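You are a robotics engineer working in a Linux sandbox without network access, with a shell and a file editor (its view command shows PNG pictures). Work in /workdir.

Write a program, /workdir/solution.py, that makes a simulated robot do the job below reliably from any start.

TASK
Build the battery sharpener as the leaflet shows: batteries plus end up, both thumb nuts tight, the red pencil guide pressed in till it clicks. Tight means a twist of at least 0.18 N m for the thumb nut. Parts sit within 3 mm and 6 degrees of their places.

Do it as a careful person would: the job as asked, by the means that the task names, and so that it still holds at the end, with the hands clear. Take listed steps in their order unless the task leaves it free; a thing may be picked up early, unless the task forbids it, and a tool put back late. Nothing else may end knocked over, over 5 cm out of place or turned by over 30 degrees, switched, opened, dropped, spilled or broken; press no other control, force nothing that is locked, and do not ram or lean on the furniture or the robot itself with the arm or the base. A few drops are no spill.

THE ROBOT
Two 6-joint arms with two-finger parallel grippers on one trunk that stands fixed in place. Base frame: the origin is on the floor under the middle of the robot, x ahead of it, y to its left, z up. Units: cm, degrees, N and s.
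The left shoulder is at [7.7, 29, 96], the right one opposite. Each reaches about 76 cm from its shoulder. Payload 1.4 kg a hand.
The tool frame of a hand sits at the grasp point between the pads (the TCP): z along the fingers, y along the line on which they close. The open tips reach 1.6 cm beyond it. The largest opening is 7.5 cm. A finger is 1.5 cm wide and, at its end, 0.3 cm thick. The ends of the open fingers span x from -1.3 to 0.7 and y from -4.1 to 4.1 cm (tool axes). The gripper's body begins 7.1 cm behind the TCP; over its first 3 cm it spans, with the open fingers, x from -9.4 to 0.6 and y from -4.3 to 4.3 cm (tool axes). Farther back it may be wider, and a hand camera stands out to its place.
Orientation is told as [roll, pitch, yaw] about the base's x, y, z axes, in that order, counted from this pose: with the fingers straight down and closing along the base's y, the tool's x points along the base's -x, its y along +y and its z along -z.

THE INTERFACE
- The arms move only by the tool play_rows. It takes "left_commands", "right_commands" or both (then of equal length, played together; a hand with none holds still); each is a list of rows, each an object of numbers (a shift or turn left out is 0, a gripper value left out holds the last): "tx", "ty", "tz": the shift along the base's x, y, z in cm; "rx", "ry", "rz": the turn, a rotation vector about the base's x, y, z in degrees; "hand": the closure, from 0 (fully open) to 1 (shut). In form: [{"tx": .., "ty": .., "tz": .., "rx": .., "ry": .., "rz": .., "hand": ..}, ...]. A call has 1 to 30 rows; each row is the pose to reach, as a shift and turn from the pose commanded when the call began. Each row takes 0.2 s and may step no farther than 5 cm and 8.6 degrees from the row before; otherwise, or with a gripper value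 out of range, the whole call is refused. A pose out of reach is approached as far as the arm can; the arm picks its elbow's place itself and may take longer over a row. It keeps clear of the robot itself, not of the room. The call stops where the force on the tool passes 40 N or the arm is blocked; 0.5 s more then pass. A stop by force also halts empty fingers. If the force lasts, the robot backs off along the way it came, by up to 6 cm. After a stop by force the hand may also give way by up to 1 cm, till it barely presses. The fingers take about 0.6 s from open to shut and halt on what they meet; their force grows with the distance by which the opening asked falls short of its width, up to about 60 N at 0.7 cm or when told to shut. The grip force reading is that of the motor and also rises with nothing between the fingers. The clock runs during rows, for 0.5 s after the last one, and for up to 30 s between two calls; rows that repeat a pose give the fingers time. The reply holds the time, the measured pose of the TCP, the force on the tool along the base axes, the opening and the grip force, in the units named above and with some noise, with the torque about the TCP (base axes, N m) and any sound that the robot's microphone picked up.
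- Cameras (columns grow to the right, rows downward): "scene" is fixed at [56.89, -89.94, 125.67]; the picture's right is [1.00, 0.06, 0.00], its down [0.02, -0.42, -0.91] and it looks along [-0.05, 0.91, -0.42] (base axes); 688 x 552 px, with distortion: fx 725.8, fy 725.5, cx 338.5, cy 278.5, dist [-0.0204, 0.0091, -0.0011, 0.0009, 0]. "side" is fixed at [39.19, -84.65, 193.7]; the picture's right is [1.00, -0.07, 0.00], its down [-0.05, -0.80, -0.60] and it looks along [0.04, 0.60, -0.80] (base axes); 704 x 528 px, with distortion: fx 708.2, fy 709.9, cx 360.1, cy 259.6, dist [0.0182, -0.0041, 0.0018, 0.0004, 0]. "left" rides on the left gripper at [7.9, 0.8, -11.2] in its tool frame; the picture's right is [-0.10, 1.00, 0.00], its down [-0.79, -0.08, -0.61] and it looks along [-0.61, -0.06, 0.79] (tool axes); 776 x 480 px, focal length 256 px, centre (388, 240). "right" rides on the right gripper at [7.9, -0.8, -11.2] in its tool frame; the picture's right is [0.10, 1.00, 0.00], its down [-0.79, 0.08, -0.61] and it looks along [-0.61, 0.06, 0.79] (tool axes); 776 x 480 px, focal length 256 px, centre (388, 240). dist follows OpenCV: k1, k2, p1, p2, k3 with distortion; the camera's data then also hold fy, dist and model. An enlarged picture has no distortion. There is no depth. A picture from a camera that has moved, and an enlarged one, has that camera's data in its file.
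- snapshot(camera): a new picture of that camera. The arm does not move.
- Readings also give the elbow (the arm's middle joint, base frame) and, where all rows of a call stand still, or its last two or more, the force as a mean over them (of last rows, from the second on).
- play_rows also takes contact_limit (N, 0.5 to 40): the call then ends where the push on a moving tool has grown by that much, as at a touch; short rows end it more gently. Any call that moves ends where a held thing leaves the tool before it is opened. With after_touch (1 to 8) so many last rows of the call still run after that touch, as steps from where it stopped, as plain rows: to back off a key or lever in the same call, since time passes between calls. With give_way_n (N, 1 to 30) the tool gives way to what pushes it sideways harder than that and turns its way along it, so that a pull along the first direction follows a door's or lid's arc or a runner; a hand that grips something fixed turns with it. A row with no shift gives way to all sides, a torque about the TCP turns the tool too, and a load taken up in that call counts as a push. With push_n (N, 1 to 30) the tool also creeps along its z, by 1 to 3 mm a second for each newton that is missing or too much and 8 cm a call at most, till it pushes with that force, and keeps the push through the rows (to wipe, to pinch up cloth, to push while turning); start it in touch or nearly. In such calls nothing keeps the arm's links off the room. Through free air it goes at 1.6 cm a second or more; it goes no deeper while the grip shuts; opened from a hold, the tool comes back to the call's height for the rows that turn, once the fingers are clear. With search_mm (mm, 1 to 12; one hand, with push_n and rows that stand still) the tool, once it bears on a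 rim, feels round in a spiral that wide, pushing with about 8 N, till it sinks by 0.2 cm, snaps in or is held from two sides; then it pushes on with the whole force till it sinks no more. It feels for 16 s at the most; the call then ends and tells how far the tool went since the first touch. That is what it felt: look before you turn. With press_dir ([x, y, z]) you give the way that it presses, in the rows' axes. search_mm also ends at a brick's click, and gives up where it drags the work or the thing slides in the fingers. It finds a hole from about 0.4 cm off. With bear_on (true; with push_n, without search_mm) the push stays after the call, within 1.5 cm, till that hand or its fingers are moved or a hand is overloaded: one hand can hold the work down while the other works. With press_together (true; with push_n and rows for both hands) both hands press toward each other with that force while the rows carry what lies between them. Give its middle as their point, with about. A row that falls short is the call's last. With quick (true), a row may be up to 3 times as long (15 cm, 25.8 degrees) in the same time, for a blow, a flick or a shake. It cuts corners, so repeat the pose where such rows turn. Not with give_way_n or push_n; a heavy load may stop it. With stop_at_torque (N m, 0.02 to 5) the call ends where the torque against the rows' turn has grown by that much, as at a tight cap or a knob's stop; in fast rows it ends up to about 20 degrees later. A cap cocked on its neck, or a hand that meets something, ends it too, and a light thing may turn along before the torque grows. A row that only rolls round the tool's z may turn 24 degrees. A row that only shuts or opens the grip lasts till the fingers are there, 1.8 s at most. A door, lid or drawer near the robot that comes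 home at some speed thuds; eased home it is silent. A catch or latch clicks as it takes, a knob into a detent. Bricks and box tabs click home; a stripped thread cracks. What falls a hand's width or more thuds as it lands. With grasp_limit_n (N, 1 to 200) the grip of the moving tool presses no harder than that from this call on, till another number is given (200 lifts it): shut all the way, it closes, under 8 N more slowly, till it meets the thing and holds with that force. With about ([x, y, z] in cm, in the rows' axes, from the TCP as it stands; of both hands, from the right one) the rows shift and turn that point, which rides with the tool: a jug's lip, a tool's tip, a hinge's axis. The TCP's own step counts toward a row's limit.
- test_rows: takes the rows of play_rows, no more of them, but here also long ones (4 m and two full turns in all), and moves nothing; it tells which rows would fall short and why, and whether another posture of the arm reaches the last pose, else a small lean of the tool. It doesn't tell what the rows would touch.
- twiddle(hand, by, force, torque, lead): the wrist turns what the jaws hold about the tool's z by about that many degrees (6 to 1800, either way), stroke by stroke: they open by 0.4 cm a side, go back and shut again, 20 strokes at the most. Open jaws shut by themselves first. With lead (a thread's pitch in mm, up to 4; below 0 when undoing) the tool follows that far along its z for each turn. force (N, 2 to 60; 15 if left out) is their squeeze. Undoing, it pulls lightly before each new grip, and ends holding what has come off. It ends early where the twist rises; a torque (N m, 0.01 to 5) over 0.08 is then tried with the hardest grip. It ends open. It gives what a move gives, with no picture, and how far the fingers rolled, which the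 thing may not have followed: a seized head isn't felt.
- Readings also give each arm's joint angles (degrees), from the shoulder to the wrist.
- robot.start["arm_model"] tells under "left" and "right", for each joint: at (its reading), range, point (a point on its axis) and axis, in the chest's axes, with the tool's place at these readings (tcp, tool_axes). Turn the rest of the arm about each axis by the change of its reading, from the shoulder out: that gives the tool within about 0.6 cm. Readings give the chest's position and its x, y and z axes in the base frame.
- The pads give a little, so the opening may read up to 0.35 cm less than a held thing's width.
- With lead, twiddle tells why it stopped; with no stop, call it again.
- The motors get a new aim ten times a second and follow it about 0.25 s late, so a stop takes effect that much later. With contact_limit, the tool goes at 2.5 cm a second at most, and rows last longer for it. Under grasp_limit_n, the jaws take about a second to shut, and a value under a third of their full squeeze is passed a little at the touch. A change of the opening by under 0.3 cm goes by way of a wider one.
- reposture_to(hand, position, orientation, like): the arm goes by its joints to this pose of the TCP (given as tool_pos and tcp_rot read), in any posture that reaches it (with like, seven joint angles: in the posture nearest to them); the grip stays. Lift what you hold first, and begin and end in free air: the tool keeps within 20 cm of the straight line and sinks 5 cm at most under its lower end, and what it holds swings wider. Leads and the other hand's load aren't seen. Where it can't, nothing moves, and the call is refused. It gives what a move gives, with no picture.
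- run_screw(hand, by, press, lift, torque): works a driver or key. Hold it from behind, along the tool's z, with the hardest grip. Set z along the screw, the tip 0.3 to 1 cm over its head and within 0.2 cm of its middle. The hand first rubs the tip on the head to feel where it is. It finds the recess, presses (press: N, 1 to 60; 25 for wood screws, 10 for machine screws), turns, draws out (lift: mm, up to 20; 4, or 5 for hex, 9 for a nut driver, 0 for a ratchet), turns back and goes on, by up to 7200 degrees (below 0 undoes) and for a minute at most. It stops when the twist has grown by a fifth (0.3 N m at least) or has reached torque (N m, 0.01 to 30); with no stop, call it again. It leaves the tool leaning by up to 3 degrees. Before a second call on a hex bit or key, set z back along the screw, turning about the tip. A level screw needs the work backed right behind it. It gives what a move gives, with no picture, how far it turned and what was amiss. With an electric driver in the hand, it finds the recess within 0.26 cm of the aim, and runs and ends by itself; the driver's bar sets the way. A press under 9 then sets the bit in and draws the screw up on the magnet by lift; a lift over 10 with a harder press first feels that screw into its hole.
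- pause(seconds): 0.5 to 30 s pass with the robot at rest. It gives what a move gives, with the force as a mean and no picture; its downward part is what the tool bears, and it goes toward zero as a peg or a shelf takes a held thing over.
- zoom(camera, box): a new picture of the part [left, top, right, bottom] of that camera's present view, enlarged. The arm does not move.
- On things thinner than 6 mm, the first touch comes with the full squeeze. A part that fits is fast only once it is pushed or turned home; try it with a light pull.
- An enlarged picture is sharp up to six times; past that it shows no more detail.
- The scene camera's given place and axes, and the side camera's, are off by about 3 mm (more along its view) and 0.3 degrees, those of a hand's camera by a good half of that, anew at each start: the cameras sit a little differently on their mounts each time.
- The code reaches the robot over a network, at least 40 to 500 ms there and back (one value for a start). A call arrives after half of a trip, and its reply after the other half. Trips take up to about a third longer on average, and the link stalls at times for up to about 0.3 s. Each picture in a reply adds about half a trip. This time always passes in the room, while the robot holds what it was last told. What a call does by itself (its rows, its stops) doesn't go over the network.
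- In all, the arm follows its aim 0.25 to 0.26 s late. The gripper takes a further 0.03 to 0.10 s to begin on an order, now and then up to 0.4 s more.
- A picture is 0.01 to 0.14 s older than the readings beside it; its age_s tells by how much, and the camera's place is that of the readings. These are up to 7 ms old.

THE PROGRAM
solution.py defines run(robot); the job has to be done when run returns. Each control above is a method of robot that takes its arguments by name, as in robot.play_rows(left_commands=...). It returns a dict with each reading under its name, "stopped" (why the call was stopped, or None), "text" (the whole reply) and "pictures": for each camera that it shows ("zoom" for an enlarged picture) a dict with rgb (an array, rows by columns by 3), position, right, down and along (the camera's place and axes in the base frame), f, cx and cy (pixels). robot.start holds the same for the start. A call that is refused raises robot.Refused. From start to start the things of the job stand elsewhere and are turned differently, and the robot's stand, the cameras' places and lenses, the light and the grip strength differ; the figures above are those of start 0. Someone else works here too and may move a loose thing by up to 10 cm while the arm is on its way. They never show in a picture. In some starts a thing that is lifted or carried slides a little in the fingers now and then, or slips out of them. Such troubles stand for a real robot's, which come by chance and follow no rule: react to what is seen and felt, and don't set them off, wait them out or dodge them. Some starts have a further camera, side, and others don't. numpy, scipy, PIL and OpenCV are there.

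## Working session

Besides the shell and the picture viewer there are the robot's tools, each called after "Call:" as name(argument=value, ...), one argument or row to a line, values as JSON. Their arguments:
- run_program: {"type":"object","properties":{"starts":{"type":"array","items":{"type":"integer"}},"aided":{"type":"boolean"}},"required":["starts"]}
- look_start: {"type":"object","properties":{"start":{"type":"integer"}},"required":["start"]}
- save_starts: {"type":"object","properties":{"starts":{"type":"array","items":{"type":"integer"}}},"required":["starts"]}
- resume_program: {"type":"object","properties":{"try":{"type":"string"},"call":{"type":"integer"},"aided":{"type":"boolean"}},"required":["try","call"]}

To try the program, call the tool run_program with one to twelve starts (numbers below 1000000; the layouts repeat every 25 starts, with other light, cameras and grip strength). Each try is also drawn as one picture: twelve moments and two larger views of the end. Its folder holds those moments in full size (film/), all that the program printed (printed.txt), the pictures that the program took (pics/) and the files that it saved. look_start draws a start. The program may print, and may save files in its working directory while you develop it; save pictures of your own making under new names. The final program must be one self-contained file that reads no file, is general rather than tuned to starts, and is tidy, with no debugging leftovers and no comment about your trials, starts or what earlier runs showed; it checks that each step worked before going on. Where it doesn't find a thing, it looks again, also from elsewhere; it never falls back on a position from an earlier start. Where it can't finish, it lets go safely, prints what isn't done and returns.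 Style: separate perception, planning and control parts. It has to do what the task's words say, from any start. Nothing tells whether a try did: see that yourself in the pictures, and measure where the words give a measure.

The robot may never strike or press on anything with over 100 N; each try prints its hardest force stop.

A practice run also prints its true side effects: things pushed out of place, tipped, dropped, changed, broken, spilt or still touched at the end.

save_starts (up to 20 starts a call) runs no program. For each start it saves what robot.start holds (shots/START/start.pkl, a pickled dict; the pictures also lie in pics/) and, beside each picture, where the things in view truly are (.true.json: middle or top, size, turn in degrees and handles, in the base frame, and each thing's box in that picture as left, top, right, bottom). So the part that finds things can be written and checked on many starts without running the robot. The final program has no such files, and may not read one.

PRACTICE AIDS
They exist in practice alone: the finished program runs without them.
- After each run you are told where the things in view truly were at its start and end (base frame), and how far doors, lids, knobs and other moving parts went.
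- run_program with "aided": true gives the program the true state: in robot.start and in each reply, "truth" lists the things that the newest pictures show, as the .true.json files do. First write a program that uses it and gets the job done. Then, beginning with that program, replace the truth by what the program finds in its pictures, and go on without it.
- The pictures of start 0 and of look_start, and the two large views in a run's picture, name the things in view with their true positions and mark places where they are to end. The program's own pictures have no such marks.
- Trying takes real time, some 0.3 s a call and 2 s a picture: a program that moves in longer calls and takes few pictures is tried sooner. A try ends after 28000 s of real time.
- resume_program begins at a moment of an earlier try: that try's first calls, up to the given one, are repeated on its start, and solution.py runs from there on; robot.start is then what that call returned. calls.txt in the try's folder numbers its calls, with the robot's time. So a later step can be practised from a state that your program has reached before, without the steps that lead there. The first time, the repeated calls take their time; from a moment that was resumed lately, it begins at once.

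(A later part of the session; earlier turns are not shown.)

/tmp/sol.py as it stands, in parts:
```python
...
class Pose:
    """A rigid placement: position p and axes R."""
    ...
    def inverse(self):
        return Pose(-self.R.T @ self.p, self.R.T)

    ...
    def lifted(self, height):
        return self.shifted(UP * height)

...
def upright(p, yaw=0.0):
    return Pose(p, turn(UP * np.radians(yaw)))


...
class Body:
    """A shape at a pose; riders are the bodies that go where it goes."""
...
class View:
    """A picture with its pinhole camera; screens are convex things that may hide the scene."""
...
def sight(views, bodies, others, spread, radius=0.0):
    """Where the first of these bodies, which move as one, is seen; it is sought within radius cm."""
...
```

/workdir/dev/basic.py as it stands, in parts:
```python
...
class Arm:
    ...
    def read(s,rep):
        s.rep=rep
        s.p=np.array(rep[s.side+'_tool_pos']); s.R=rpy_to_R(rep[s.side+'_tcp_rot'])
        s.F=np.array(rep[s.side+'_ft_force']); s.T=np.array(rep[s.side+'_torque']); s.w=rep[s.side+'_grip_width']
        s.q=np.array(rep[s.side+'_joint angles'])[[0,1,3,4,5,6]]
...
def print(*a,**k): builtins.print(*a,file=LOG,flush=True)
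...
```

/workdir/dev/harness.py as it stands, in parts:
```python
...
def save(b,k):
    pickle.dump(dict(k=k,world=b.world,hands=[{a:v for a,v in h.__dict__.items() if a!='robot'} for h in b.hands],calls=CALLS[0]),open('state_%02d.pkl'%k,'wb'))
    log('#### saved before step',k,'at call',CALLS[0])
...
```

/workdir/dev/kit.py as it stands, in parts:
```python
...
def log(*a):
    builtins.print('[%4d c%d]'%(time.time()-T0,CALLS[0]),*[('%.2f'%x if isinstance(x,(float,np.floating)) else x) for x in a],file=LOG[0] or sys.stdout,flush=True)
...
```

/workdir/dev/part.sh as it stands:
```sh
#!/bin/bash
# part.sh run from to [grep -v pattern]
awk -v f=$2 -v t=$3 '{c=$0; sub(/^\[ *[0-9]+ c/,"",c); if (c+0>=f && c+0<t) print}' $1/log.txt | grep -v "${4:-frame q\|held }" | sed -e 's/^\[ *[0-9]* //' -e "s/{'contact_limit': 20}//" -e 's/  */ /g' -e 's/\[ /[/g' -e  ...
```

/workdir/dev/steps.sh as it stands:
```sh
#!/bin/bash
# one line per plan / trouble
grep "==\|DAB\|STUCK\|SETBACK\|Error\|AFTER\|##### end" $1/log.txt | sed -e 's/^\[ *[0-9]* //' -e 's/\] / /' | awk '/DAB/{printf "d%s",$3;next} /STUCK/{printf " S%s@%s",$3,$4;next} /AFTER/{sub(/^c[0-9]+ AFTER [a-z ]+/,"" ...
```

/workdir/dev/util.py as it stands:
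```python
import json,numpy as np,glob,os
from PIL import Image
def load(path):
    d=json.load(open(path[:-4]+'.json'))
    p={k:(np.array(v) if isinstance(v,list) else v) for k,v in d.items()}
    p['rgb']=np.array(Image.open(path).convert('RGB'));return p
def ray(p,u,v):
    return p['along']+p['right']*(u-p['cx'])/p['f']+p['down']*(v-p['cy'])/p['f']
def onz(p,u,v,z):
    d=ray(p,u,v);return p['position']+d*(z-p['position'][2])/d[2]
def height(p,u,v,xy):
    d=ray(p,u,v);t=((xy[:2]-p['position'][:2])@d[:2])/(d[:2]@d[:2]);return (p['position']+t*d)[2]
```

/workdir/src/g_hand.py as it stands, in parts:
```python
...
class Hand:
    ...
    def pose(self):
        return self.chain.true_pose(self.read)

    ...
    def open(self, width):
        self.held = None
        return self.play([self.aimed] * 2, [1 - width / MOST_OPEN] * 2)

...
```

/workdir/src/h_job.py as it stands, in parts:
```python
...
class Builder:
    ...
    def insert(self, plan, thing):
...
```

View /tmp/m.jpg

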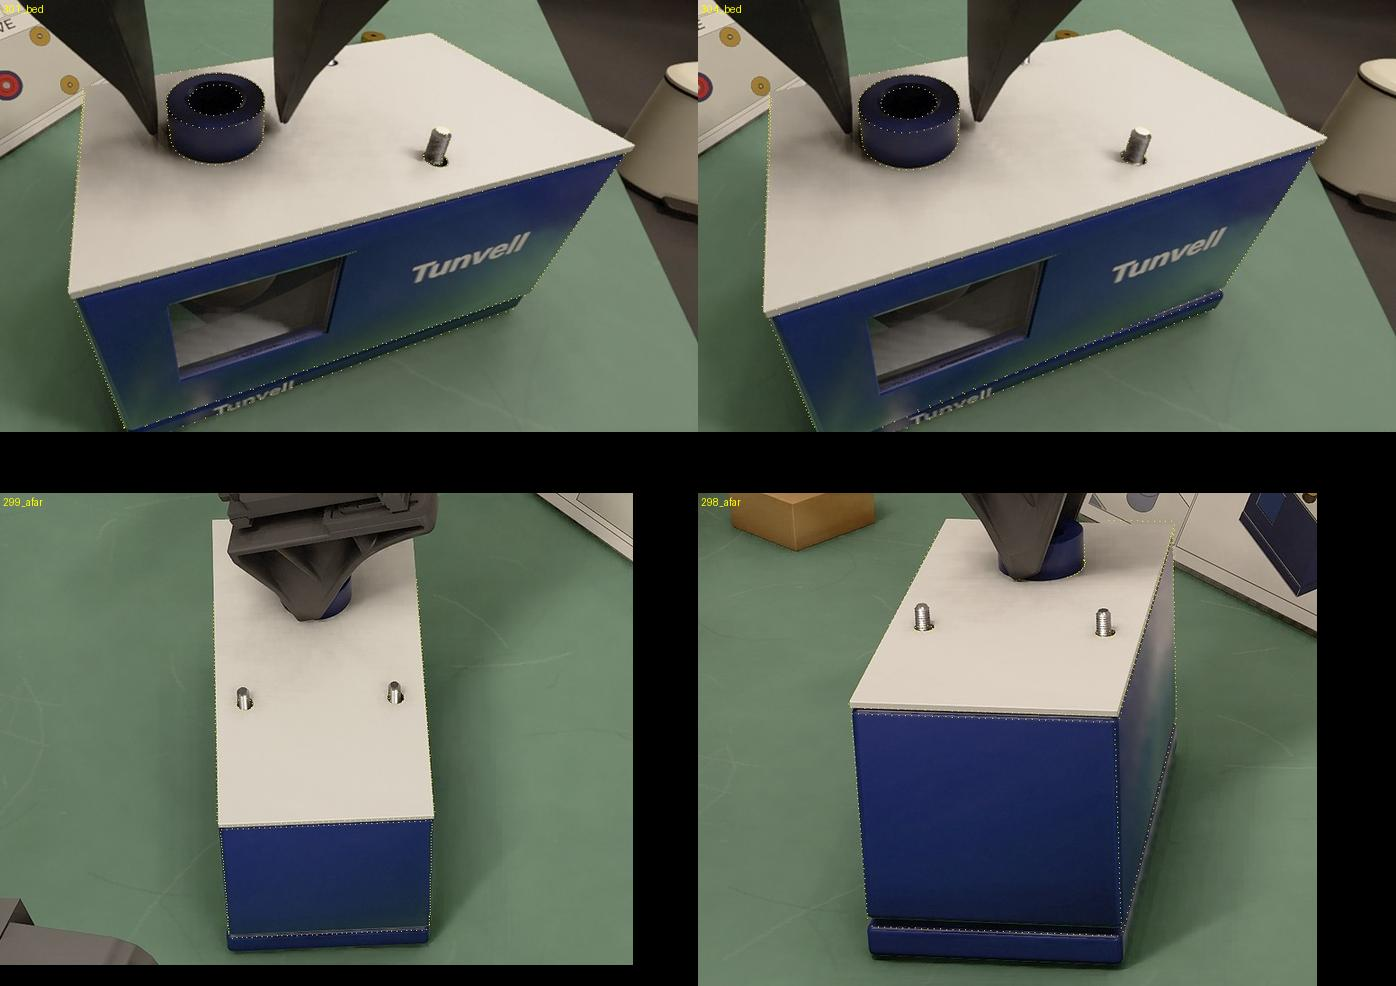

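```bash
cd /workdir; for s in 4 6 7 8 9; do r=runs/023_start$s; echo "--- $s"; dev/steps.sh $r 170 | sed -e 's/A:[^A]*$//' -e 's/ direct//' -e 's/ == / /' -e 's/\. */ /g' | grep "S1\|SETB\|hood\|base\|motor" | cut -c1-110; grep "TWIST\|CLICK\|HEARD\|BED\|strokes" $r/log.txt | sed -e 's/  */ /g' -e 's/(.* hand).*//' -e 's/\] .* to .*HEARD/ HEARD/' -e 's/^\[ *[0-9]* //' -e 's/stopped in//' | cut -c1-70 | tr '\n' '|'; grep -B12 BED $r/log.txt | grep OFF | tail -1; done; grep -h "standing hood" runs/02*/log.txt | sed -e 's/.*lean//' | awk '{printf "%s ",$1}'; ls runs/023_start0/pics | sed -n 400,404p
```

```text
--- 4
c55 base to [40 4 5 73 75] -80 00 left 0 16 (-31 30207781248984, 21 0)
c224 gear deck left 1 49 [19 7 ] [-0 7 ] 0 S1@7 34d1 S1@6 94d1 S1@0 87d4 
c317 motor left 7 10 [30 7 ] [-8 7 ] 0 
c475 hood [49 18 73 75] right 3 61 [41 56 ] [27 56 ] 0
c493 hood left 3 84 [ 7 14 ] [-18 14 ] 0 
c578 thumb nut right 6 13 [10 42 ] [32 42 ] 0 55 S1@1 08d1 
c568] BED [0.22 0.17] 278|c574] BED [0.05 0.06] 279|c608] strokes 21 121 -39|c701] TWIST True -0.03  row 11 |c746] strokes 7 126 -34|c839] TWIST True -0.13  row 10 |c842] strokes 14 111 -39|c851] TWIST True 0.00  row 4 |c854] strokes 7 126 -34|c863] TWIST True -0.01  row 9 |c920 HEARD snap|c925] CLICK 1|[2175 c565] OFF [-0.04 -0.07  0.29] lean 0.80 yaw 0.14
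--- 6
c55 base to [44 5 0 73 82] -90 00 left 0 68 (-53 03391050502698, 35 0)
c164 spacer left 3 85 [ 0 21 ] [-38 21 ] 2 00 S1@10 50d1 
c232 SETBACK the gear deck isn't where it was
c232 SETBACK! the gear deck isn't where it was
c265 gear deck left 2 87 [-10 14 ] [-8 14 ] 1 00 S1@7 16d1 A:0 81 0 83 457 [-0 13 -0 0 71] 121 A:0 81 0 83 453
c356 motor left 7 35 [ 5 14 ] [-6 14 ] 0 
c552 hood [47 5 21 73 82] right 4 16 [51 56 ] [54 56 ] 0
c566 SETBACK the hood slipped out of the hand
c568 SETBACK! the hood slipped out of the hand
c582 hood [46 21 73 82] right 3 74 [39 56 ] [35 56 ] 0
c600 hood left 3 86 [-6 21 ] [-5 21 ] 0 S1@1 29d1 
c785 SETBACK! the thumb nut isn't where it was
c690] BED [0.09 0.09] 324|c720] strokes 14 103 -37|c800] strokes 14 103 -37|c845] TWIST True 0.03  row 11 |c873] strokes 7 118 -42|c966] TWIST True -0.12  row 11 |c969] strokes 14 103 -37|c978] TWIST True -0.02  row 6 |c981] strokes 7 118 -42|c990] TWIST True -0.05  row 8 |c1027 HEARD snap|c1031] CLICK 1|[2451 c687] OFF [ 0.14 -0.    0.21] lean 0.63 yaw 0.85
--- 7
c56 base to [53 5 7 5 73 89] -70 00 left 0 85 (-63 168819913923414, 34 99999999999999)
c162 base to [44 5 9 73 89] -90 00 left 0 30 (-38 777441615664, 21 000000000000004)
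c252 gear deck left 1 37 [-37 7 ] [-10 7 ] 0 S1@7 33d5 S1@7 06d1 S1@0 88d3 
c344 motor left 6 94 [17 7 ] [-18 7 ] 0 
c529 hood [ 47 5 -12 73 89] right 0 54 [ 8 35 ] [ 2 35 ] 0
c547 hood left 4 88 [-18 28 ] [-18 28 ] 0 
c617] BED [0.15 0.22] 291|c623] BED [0.09 0.18] 292|c629] BED [0.17 0.23] 293|c635] BED [0.15 0.06] 294|c669] strokes 35 91 -19|c786] TWIST False 0.04 None|c800] TWIST True -0.08  row 11 |c831] strokes 21 116 -24|c936] TWIST True -0.03  row 11 |c939] strokes 42 101 -19|c948] TWIST True -0.02  row 5 |c951] strokes 14 106 -24|c960] TWIST True 0.01  row 4 |c995 HEARD snap|c1001] CLICK 1|[2353 c614] OFF [ 0.18 -0.02  0.3 ] lean 0.83 yaw -0.12
--- 8
c54 base to [49 -3 73 85] -110 00 left 1 36 (-47 585417845435785, 49 00000000000002)
c128 base to [44 5 -3 73 85] -90 00 right 0 36 (32 54507189735739, 20 999999999999993)
c319 motor left 7 79 [ 3 21 ] [ 0 21 ] 0 
c484 hood [49 16 5 73 85] right 3 82 [21 63 ] [50 63 ] 0
c503 hood left 5 34 [35 28 ] [-20 28 ] 0 
c603] BED [0.21 0.25] 296|c609] BED [0.12 0.2 ] 297|c615] BED [0.13 0.21] 298|c621] BED [0.14 0.24] 299|c658] strokes 7 110 -50|c751] TWIST True -0.05  row 11 |c782] strokes 7 115 -45|c875] TWIST True 0.00  row 10 |c878] strokes 7 110 -50|c887] TWIST True -0.01  row 8 |c890] strokes 7 115 -45|c899] TWIST True -0.02  row 7 |c936 HEARD snap|c942] CLICK 1|[2204 c600] OFF [-0.06 -0.1   0.09] lean 0.48 yaw -0.26
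--- 9
c55 base to [53 5 3 73 67] -120 00 right 0 91 (59 46172482702926, 42 000000000000014)
c174 base to [44 5 3 73 67] -90 00 right 0 39 (30 911164777662094, 28 00000000000001)
c329 motor left 7 27 [20 14 ] [-9 14 ] 0 
c511 hood [50 5 21 73 67] right 2 21 [ 1 49 ] [51 49 ] 0
c529 hood left 4 23 [31 21 ] [-19 21 ] 0 
c710 SETBACK! the thumb nut isn't where it was
c744 SETBACK! the thumb nut isn't where it was
c820 thumb nut right 1 59 [0 7 ] [36 7 ] 0 55 S1@1 19d4 
c604] BED [0.24 0.28] 291|c610] BED [0.16 0.08] 292|c616] BED [0.12 0.07] 293|c622] BED [0.11 0.15] 294|c656] strokes 21 116 -44|c726] strokes 14 112 -48|c760] strokes 14 112 -48|c817] TWIST True -0.10  row 11 |c852] strokes 7 119 -41|c945] TWIST True -0.09  row 10 |c948] strokes 14 111 -49|c958] TWIST True -0.06  row 8 |c961] strokes 7 119 -41|c970] TWIST True -0.07  row 5 |c1010 HEARD snap|c1015] CLICK 1|[2110 c601] OFF [ 0.01 -0.06  0.05] lean 0.73 yaw -0.04
0.54 0.50 0.48 0.57 0.42 0.17 0.12 0.13 0.24 0.02 0.08 0.24 0.33 0.27 0.16 0.14 0.32 0.39 0.39 0.11 0.06 0.07 0.39 0.41 0.25 0.17 0.19 0.05 0.26 0.31 0.26 0.11 0.07 0.21 0.32 0.27 0.09 0.24 0.20 0.42 0.35 0.05 0.17 0.17 0.12 0.17 478_zoom.png
479_zoom.json
479_zoom.png
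481_zoom.json
481_zoom.png
```

```bash
cd /workdir; python3 - <<'E'
import re,glob
from PIL import Image
fs=[]
for s in (0,4,7,8,9,6):
    r='runs/023_start%d'%s
    c=[int(m) for m in re.findall(r'c(\d+)\] AFTER hood',open(r+'/log.txt').read())][-1]
    fs.append(glob.glob(r+'/pics/%03d_zoom.png'%c)[0])
print(fs)
ims=[Image.open(f).convert('RGB').rotate(180) for f in fs]
W=Image.new('RGB',(776*2,480*3))
for i,im in enumerate(ims): W.paste(im,((i%2)*776,(i//2)*480))
W.save('/tmp/m.jpg',quality=90)
E
```

```text
Traceback (most recent call last):
  File "<stdin>", line 7, in <module>
IndexError: list index out of range
```

View /tmp/m.jpg

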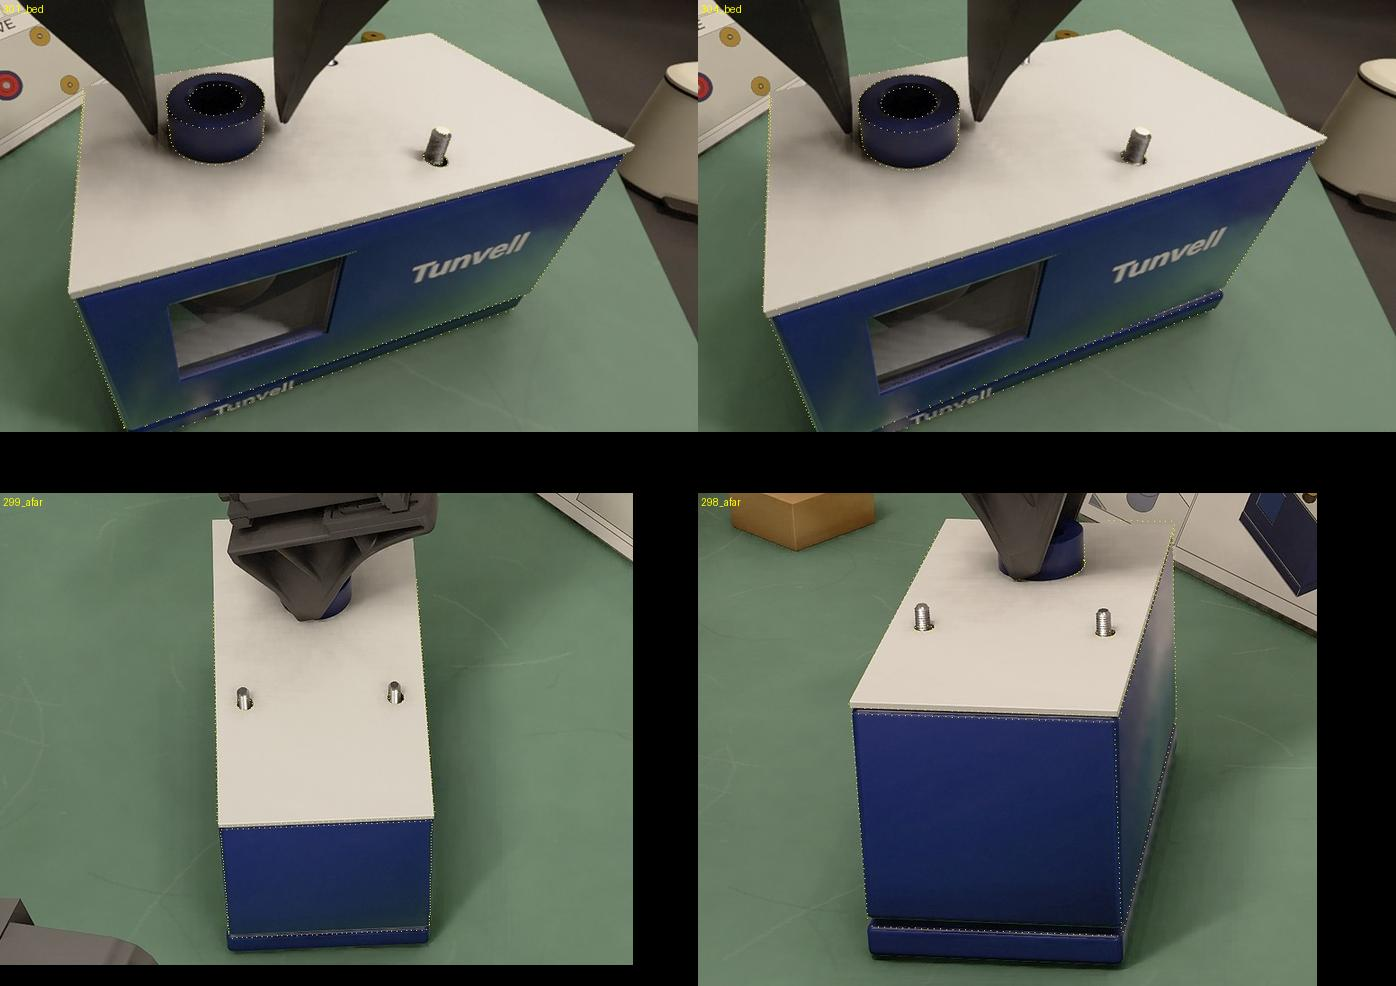

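```bash
cd /workdir; ls runs/023_start0/pics | grep png | tail -5; ls runs/023_start0/pics | wc -l; ls runs/023_start0/pics | head -12; ls runs/023_start0; cat runs/023_start0/pics/481_zoom.json | head -c 700
```

```text
992_zoom.png
994_zoom.png
995_zoom.png
998_zoom.png
999_zoom.png
750
000_left.json
000_left.png
000_right.json
000_right.png
000_scene.json
000_scene.png
000_side.json
000_side.png
003_zoom.json
003_zoom.png
005_zoom.json
005_zoom.png
calls.txt
film
film.png
log.txt
ov
pics
printed.txt
solution.py
{"position": [35.62, -2.73, 95.05], "right": [-0.8405, 0.5413, -0.026], "down": [0.2727, 0.4641, 0.8428], "along": [0.4683, 0.7012, -0.5377], "f": 452.8, "cx": 514.4, "cy": 424.2, "age_s": 0.12}
```

```bash
cd /workdir; cat >> dev/util.py <<'E'

def pic_map(run):
    """call number -> picture file"""
    import glob,os
    calls=[l.split() for l in open(run+'/calls.txt')]
    calls=[int(c[0]) for c in calls if c[-1] in ('zoom','snapshot')]
    fs=sorted([f for f in glob.glob(run+'/pics/*.png') if not os.path.basename(f).startswith('000')],key=lambda f:int(os.path.basename(f).split('_')[0]))
    assert len(fs)==len(calls),(len(fs),len(calls))
    return dict(zip(calls,fs))
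def load_pic(f):
    import json,numpy as np
    from PIL import Image
    d=json.load(open(f[:-4]+'.json'));d['rgb']=np.array(Image.open(f).convert('RGB'));return d
E
python3 - <<'E'
import re,glob,sys
sys.path.insert(0,'dev')
from util import *
from PIL import Image
fs=[]
for s in (0,4,7,8,9,6):
    r='runs/023_start%d'%s
    c=[int(m) for m in re.findall(r'c(\d+)\] AFTER hood',open(r+'/log.txt').read())][-1]
    fs.append(pic_map(r)[c])
print(fs)
ims=[Image.open(f).convert('RGB').rotate(180) for f in fs]
W=Image.new('RGB',(776*2,480*3))
for i,im in enumerate(ims): W.paste(im,((i%2)*776,(i//2)*480))
W.save('/tmp/m.jpg',quality=90)
E
```

```text
['runs/023_start0/pics/714_zoom.png', 'runs/023_start4/pics/625_zoom.png', 'runs/023_start7/pics/692_zoom.png', 'runs/023_start8/pics/677_zoom.png', 'runs/023_start9/pics/677_zoom.png', 'runs/023_start6/pics/742_zoom.png']
```

View /tmp/m.jpg

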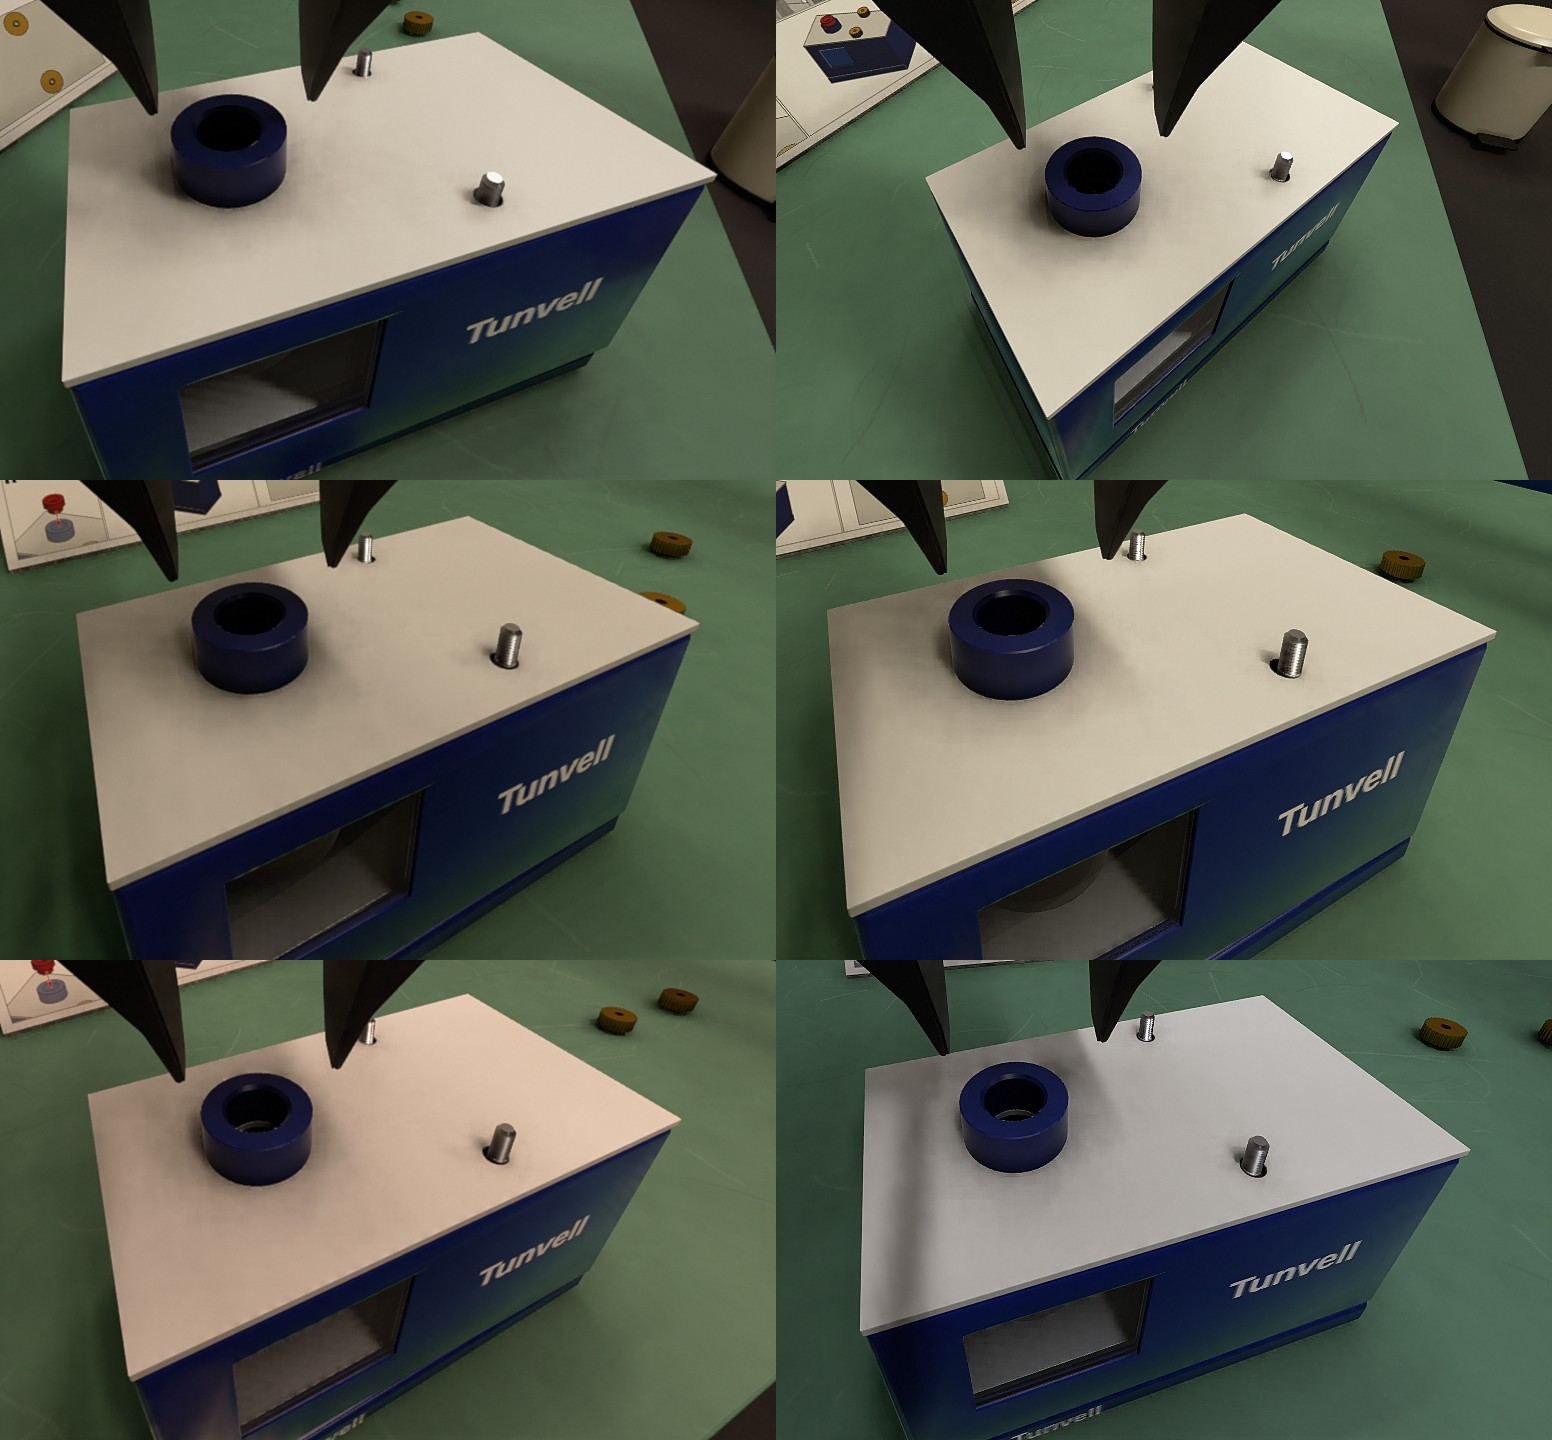

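```bash
cd /workdir; cat > /tmp/bed.py <<'E'
import re,glob,sys
sys.path.insert(0,'/workdir/dev')
from kit import *
from util import *
from h_job import *
SHAPES["rod"]=Shape([Tube(0,0.29,0,1.2,"steel")],[Flanks(0.285,0.1,1.05),Rim(0.2,1.2),Rim(0.285,1.1)])
SHAPES["lid"]=Shape(SHAPES["hood"].solids,[e for e in SHAPES["hood"].edges if not(isinstance(e,Line) and min(e.a[2],e.b[2])<1)])
END={0:(41.5,3,-90),4:(39.6,4.4,-78),7:(44.3,8.5,-88),8:(44.5,-3.2,-91),9:(44.5,3,-90),6:(44.6,-.2,-88)}
crops=[]
for s in END:
    r='/workdir/runs/023_start%d'%s;pm=pic_map(r);txt=open(r+'/log.txt').read()
    cs=[int(m) for m in re.findall(r'c(\d+)\] (?:BED|AFTER hood)',txt)]
    body=None
    for c in cs:
        v=View.of(load_pic(pm[c]))
        if body is None:
            best=None
            for dx in (-1,0,1):
              for dy in (-1,0,1):
                b=Body('hood',upright((END[s][0]+dx,END[s][1]+dy,75.6),END[s][2]))
                for k in range(3):
                    x=sight([v],[b],[],(1,1,1,.06,.06,.06),2.5 if k<2 else 0);b=b.at(x.pose)
                if best is None or x.quality>best.quality: best=x
            body=Body('hood',best.pose)
        for k in range(2):
            x=sight([v],[body],[],(1,1,1,.06,.06,.06),1);body=body.at(x.pose)
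        y=sight([v],[Body('lid',body.pose)],[],(1,1,1,.06,.06,.06))
        out=[]
        for rod in RODS:
            seat=y.pose@Pose((*rod,9.3))
            z=max((sight([v],[Body('rod',seat.lifted(-d))],[body.at(y.pose)],(.08,.08,.3,.003,.003,.003)) for d in (0,.3)),key=lambda o:o.quality)
            out.append((round(z.quality,2),z.count,seat.inverse()(z.pose.p)))
        print(s,c,'%.2f'%x.quality,np.degrees(body.pose.R[2,:2]),np.degrees(y.pose.R[2,:2]),*out)
E
python3 /tmp/bed.py | sed -e 's/array//g' -e 's/  */ /g'
```

```text
0 641 0.81 [-1.72 6.11] [-1.77 6.08] (0.1, 23, ([ 0.04, -0.06, -0.44])) (0.61, 32, ([-0.04, 0.06, 0.02]))
0 647 0.82 [-1.51 6.08] [-1.55 6.06] (0.17, 21, ([ 0.05, -0.07, -0.53])) (0.62, 31, ([-0.03, 0.05, -0.04]))
0 653 0.80 [-1.49 6.14] [-1.55 6.11] (0.14, 21, ([ 0.05, -0.08, -0.71])) (0.59, 31, ([-0. , 0. , -0.06]))
0 659 0.79 [-1.48 6.12] [-1.55 6.09] (0.18, 21, ([ 0.02, -0.06, -0.71])) (0.61, 31, ([-0. , 0. , -0.07]))
0 666 0.83 [-1.52 4.1 ] [-1.58 4.1 ] (0.62, 26, ([ 0.04, -0.03, -0.1 ])) (0.58, 32, ([-0. , -0.01, -0.4 ]))
4 568 0.76 [-1.47 -1.35] [-1.46 -1.13] (0.2, 24, ([-0.09, 0.08, -0.16])) (0.63, 27, ([ 0.02, -0.05, 0.03]))
4 574 0.78 [-1.55 -1.4 ] [-1.54 -1.19] (0.1, 24, ([-0. , 0.02, -0.18])) (0.56, 27, ([-0.01, 0.02, -0.03]))
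4 578 0.80 [-1.47 -1.35] [-1.51 -0.98] (0.12, 25, ([-0.05, 0.05, -0.01])) (0.64, 28, ([-0.02, 0.02, -0.04]))
7 617 0.80 [1.46 1.33] [1.44 1.31] (0.16, 25, ([-0.07, 0.05, -0.04])) (0.55, 27, ([ 0.03, -0.07, -0.34]))
7 623 0.82 [0.08 1.28] [0.03 1.24] (0.13, 25, ([-0.07, 0.04, -0.23])) (0.66, 29, ([ 0.03, -0.02, 0.01]))
7 629 0.81 [-0.02 1.28] [-0.04 1.3 ] (0.18, 23, ([-0.1 , 0.07, -0.49])) (0.7, 31, ([-0.01, 0.03, 0.03]))
7 635 0.81 [0.02 1.27] [-0.01 1.31] (0.13, 25, ([-0.06, 0.03, -0.34])) (0.65, 31, ([-0.01, 0.03, 0.03]))
7 642 0.83 [0.13 1.29] [0.1 1.3] (0.48, 25, ([-0.03, 0.03, -0.01])) (0.72, 31, ([ 0.04, -0.02, 0.03]))
8 603 0.81 [0.38 0.62] [0.37 0.66] (0.18, 25, ([-0.03, 0.02, -0.22])) (0.65, 31, ([ 0.02, -0.01, 0. ]))
8 609 0.81 [0.35 0.64] [0.3 0.63] (0.1, 25, ([-0.06, 0.05, 0.21])) (0.68, 31, ([ 0.02, -0.01, 0.02]))
8 615 0.82 [0.34 0.67] [0.28 0.65] (0.14, 21, ([-0.05, 0.02, -0.65])) (0.62, 31, ([ 0.03, -0.02, 0.01]))
8 621 0.81 [0.35 0.69] [0.28 0.65] (0.19, 21, ([-0.04, 0.01, -0.71])) (0.67, 31, ([ 0.05, -0.05, -0.01]))
8 628 0.84 [0.5 0.64] [0.46 0.69] (0.58, 25, ([ 0. , 0. , -0.03])) (0.66, 32, ([ 0.07, -0.09, 0.02]))
9 604 0.80 [ 0.18 -2.76] [ 0.25 -2.51] (0.15, 23, ([ 0.01, 0.01, -0.26])) (0.7, 28, ([ 0.05, -0.03, -0.04]))
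9 610 0.80 [ 0.36 -2.58] [ 0.38 -2.48] (0.16, 25, ([-0.08, 0.06, 0.15])) (0.73, 28, ([0. , 0.03, 0.05]))
9 616 0.80 [ 0.47 -2.55] [ 0.44 -2.52] (0.21, 25, ([-0.08, 0.08, -0.03])) (0.7, 28, ([ 0.05, -0.05, 0.02]))
9 622 0.80 [ 0.52 -2.56] [ 0.51 -2.5 ] (0.08, 25, ([0.01, 0. , 0.3 ])) (0.69, 28, ([0. , 0.03, 0.06]))
9 629 0.84 [ 0.52 -2.55] [ 0.47 -2.49] (0.28, 27, ([ 0. , 0.02, -0.16])) (0.62, 31, ([ 0.05, -0.04, 0.04]))
6 690 0.82 [1.74 2.37] [1.67 2.35] (0.14, 23, ([-0. , -0.02, -0.34])) (0.72, 29, ([-0.03, 0.04, -0.03]))
6 694 0.83 [1.77 2.38] [1.68 2.39] (0.62, 27, ([-0. , 0. , 0.03])) (0.7, 33, ([-0.03, 0.03, -0.02]))
```

```bash
cd /workdir; dev/part.sh runs/023_start9 684 762 "held \|frame q" 190 | sed -e "s/{'grasp_limit_n': 30}//" -e "s/{'stop_at_torque': 0.15}/SW/" | grep -v "w 4.[34]. $" | cut -c1-135; echo; dev/part.sh runs/023_start6 552 583 "^NOTH" 190 | cut -c1-170
```

```text
c686] centre 0.81 [0.54 -0.53 -0.09] 314
c688] . r 3 to [48.76 -0.62 87.33] err [-0.19 -0.05 0.1] 0.4deg F [-1. -0. -0.] T [0.04 -0.13 0.] w 2.48  
c689] . r 25 to [47.61 0.33 87.29] err [-0.16 0.08 0.12] 4.7deg F [-1. -2. 0.] T [0.01 0.05 0.07] w 2.49 SW 
c692] centre 0.82 [0.11 0.15 -0.03] 315
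c694] . r 3 to [49.35 0.22 87.29] err [-0.83 -0.46 -0.06] 1.6deg F [2. 1. 1.] T [-0.1 0.16 0.02] w 2.47  
c695] . r 25 to [47.51 -0.33 87.25] err [0.09 0.16 0.06] 5.0deg F [-3. -3. -3.] T [-0.16 0.32 0.05] w 2.51 SW 
c698] centre 0.77 [0.44 -0.52 0.03] 316
c700] . r 3 to [49.85 -0.22 87.53] err [-0.92 -0.55 0.05] 2.2deg F [-1. -0. 1.] T [-0.05 -0.05 0.] w 2.50  
c701] . r 25 to [47.91 -0.96 87.49] err [0.24 0.31 0.] 5.4deg F [-0. -1. 0.] T [0.02 0.05 0.01] w 2.50 SW 
c704] centre 0.78 [0.03 -0.22 -0.12] 317
c706] . r 3 to [49.84 -0.51 87.11] err [-0.82 -0.52 -0.07] 1.8deg F [1. 1. 0.] T [-0.01 -0.02 -0.03] w 2.48  
c707] . r 25 to [47.96 -1.09 87.07] err [0.24 -0.25 0.06] 4.5deg F [-3. -5. 0.] T [-0.11 0.04 0.04] w 2.51 SW 
c710] centre 0.19 [0.03 -0.27 -0.51] 318
c710] SETBACK! the thumb nut isn't where it was
c714] . r 2 to [29. -39. 104.67] err [-0.11 0.07 -0.02] 0.4deg F [0. -1. 0.] T [-0.03 0.02 -0.01] w 7.50 
c715] . l 2 to [29. 39. 104.67] err [-0.09 0.03 0.16] 0.5deg F [0. 0. 0.] T [-0.04 -0.03 -0.01] w 7.51 
c720] . r 19 to [26.39 -18.28 106.9] err [-0.11 0.12 -0.03] 0.2deg F [0. 1. 1.] T [0.01 -0.02 0.05] w 7.50 
c721] . r 11 to [26.39 -18.28 106.9] err [-0. -0.01 -0.01] 0.2deg F [1. -1. -2.] T [0.07 -0.03 0.02] w 7.50 
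c723] . r 11 to [39.88 -15.46 105.66] err [-0.2 -0.04 0.07] 0.5deg F [-4. -1. -3.] T [0.01 -0.01 0.02] w 7.50 
c724] . r 11 to [39.88 -15.46 105.66] err [0. -0.05 -0.02] 0.4deg F [-3. -1. -2.] T [-0.02 -0.01 0.] w 7.50 
c726] . r 16 to [29. -39. 104.67] err [-0.19 -0.16 -0.17] 0.3deg F [2. -1. 1.] T [-0.02 0.01 0.02] w 7.50 
c726] seek base 0.73 4.26 -> 0.81 [44.47 2.53 73.67] [46. 1. 73.67] -100.00
c726] AGAIN [] [] [319, 320, 321, 322, 323, 324]
c726] ######## tighten that thumb nut
c726] strokes 14 112 -48
c730] centre 0.79 [-0.58 0.92 -0.06] 325
c732] centre 0.77 [-0.09 0.21 0.08] 326
c734] . r 3 to [48.63 -2.18 87.58] err [0.55 -0.21 -0.22] 1.5deg F [3. 1. 0.] T [-0.02 -0.03 -0.06] w 2.49  
c735] . r 25 to [49.2 -1.04 87.54] err [-0.74 -0.44 -0.19] 4.5deg F [4. 3. 2.] T [-0.19 0.22 0.06] w 2.51 SW 
c738] centre 0.83 [0.01 0.29 -0.15] 327
c740] . r 3 to [49.53 0.3 87.28] err [-1.07 -0.68 -0.13] 2.1deg F [4. 3. 1.] T [-0.01 0.05 -0.01] w 0.00  
c741] . r 25 to [49.12 -3.12 87.24] err [0.87 1.29 0.03] 9.7deg F [-4. -1. -2.] T [0.15 -0.05 0.03] w 0.00 SW 
c744] centre 0.06 [0.04 0.28 0.14] 328
c744] SETBACK! the thumb nut isn't where it was
c748] . r 2 to [29. -39. 104.67] err [-0.15 0.09 -0.05] 0.6deg F [2. -1. 2.] T [0.01 0.03 0.02] w 7.51 
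c749] . l 2 to [29. 39. 104.67] err [-0.1 0.03 0.16] 0.5deg F [-0. -0. -0.] T [0. 0. 0.01] w 7.51 
c754] . r 11 to [47.62 -38.4 107.78] err [0.09 -0.23 0.09] 0.6deg F [-0. 0. 1.] T [-0.06 -0.05 -0.04] w 7.51 
c755] . r 11 to [47.62 -38.4 107.78] err [-0.02 -0.02 -0.09] 0.5deg F [3. -2. 2.] T [0. 0.04 -0.04] w 7.51 
c757] . r 13 to [40.35 -16.62 105.66] err [0.05 0.08 -0.07] 0.3deg F [3. 0. 2.] T [0.05 0.01 0.02] w 7.51 
c758] . r 11 to [40.35 -16.62 105.66] err [0.05 -0.01 0.08] 0.4deg F [-2. -0. -1.] T [0.02 0.02 0.] w 7.51 
c760] . r 16 to [29. -39. 104.67] err [0.01 -0.13 -0.02] 0.5deg F [2. 0. 0.] T [-0.02 -0.02 -0.03] w 7.51 
c760] seek base 0.75 4.22 -> 0.82 [46.08 1.23 73.67] [46.5 -0.5 73.67] -110.00
c760] AGAIN [] [] [329, 330, 331, 332, 333, 334]
c760] ######## tighten that thumb nut
c760] strokes 14 112 -48

c552] AFTER battery 0.63 0.72 298 [-0. 0.03 0.] 246
c552] ######## fit the hood
c552] == hood [47.5 21. 73.82] right 4.16 [51. 56.] [54. 56.] 0
c553] . l 30 to [37.33 29.05 104.12] err [0.13 0.13 -0.29] 0.3deg F [5. -1. 3.] T [0.04 -0.07 0.02] w 3.58 
c554] . l 20 to [29. 38.98 104.82] err [0.15 0.01 -0.2] 0.4deg F [-1. 0. 0.] T [0. 0.01 0.03] w 3.58 
c555] . r 2 to [29. -39.02 104.82] err [-0.3 0.13 0.04] 0.4deg F [2. -1. 1.] T [0. -0.01 0.01] w 5.43 
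c556] . r 25 to [67.48 -23.78 87.65] err [-0.08 -0.06 0.] 0.7deg F [-6. 0. -0.] T [-0.04 -0.01 0.01] w 5.43 
c557] standing hood q 0.73 335 shift [-0.07 -0.1 -0.01] lean 0.25 247
c558] . r 2 to [67.47 -23.87 87.64] err [-0.1 -0.07 -0.07] 0.6deg F [2. -0. 0.] T [0.01 -0.02 -0.03] w 5.43 
c559] . r 7 to [67.47 -23.87 84.79] err [-0.15 -0. 0.11] 0.6deg F [2. 0. 2.] T [0.02 0.05 0.03] w 5.43 
c560] . r 2 to [67.59 -23.86 84.7] err [-0.17 0.01 0.01] 0.6deg F [-6. 0. 0.] T [-0.04 -0.03 -0.01] w 5.43 
c561] standing hood q 0.77 332 shift [-0. -0.04 -0.04] lean 0.17 248
c562] . r 2 to [67.57 -23.87 84.75] err [-0.13 0.04 0.01] 0.6deg F [-5. 0. -0.] T [-0.03 0. 0.01] w 5.43 
c563] . r 3 to [67.57 -23.87 84.75] err [-0.05 0.01 0.11] 0.4deg F [3. -0. 1.] T [0. 0.18 -0.03] w 3.51 {'grasp_limit_n': 60} 
c564] . r 5 to [67.45 -23.9 86.25] err [-0.5 0.05 -0.68] 1.7deg F [-1. 0. -5.] T [0.07 -0.03 0.07] w 3.51 
c565] held hood q 0.78 303 change [-0.03 -0.02 0.02 -0.03 -0.17 -0.06] pinch [7.55 0.04 5.91] 249
c566] . r 30 to [50.08 18.69 98.39] err [15.77 -42.11 0.05] 2.9deg F [-4. 0. -1.] T [0. -0.02 -0.08] w 0.00 stopped in row 9 (right hand): the held thing left the tool; t
c566] SETBACK the hood slipped out of the hand
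c567] . r 2 to [65.85 -23.43 98.43] err [-0. -0.05 0.11] 0.1deg F [-3. 0. -0.] T [-0.02 0. -0.03] w 4.58 
c568] . r 3 to [65.85 -23.43 100.43] err [-0.35 0.06 -0.09] 0.2deg F [-5. -1. -2.] T [-0.02 -0.09 0.01] w 4.58 
c568] SETBACK! the hood slipped out of the hand
c569] . r 23 to [29. -39.02 104.82] err [0.03 -0. 0.03] 0.5deg F [2. -0. 1.] T [-0.01 -0.05 0.04] w 4.58 
c570] . r 2 to [29. -39.02 104.82] err [0.03 -0. -0.01] 0.4deg F [-0. -0. 0.] T [0. 0. -0.02] w 7.44 
c571] . l 2 to [29. 38.98 104.82] err [0.13 0.02 -0.23] 0.3deg F [0. 0. -0.] T [-0.02 0. 0.] w 7.50 
c576] . r 10 to [46.1 -37.36 106.33] err [0. 0.05 -0.14] 0.3deg F [2. -0. 3.] T [-0.01 0.03 -0.02] w 7.44 
c577] . r 11 to [46.1 -37.36 106.33] err [-0.07 0.02 -0.14] 0.3deg F [1. 1. 1.] T [0. 0. -0.01] w 7.44 
c579] . r 14 to [36.13 -15.9 107.21] err [-0.01 0.02 -0.1] 0.3deg F [4. 1. 4.] T [-0.02 0.06 0.07] w 7.44 
c580] . r 11 to [36.13 -15.9 107.21] err [-0.06 0.02 -0.05] 0.2deg F [2. 0. 2.] T [0.02 0.04 0.02] w 7.44 
c582] . r 17 to [29. -39.02 104.82] err [0.09 -0.07 -0.1] 0.4deg F [3. -0. 2.] T [-0.01 0. -0.04] w 7.44 
c582] seek hood 0.67 3.89 -> 0.85 [66.26 -27.35 73.82] [66.5 -24. 73.82] -80.00
c582] AGAIN [] [] [250, 251, 252, 253, 254, 255]
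c582] ######## fit the hood
c582] == hood [46. 21. 73.82] right 3.74 [39. 56.] [35. 56.] 0
```

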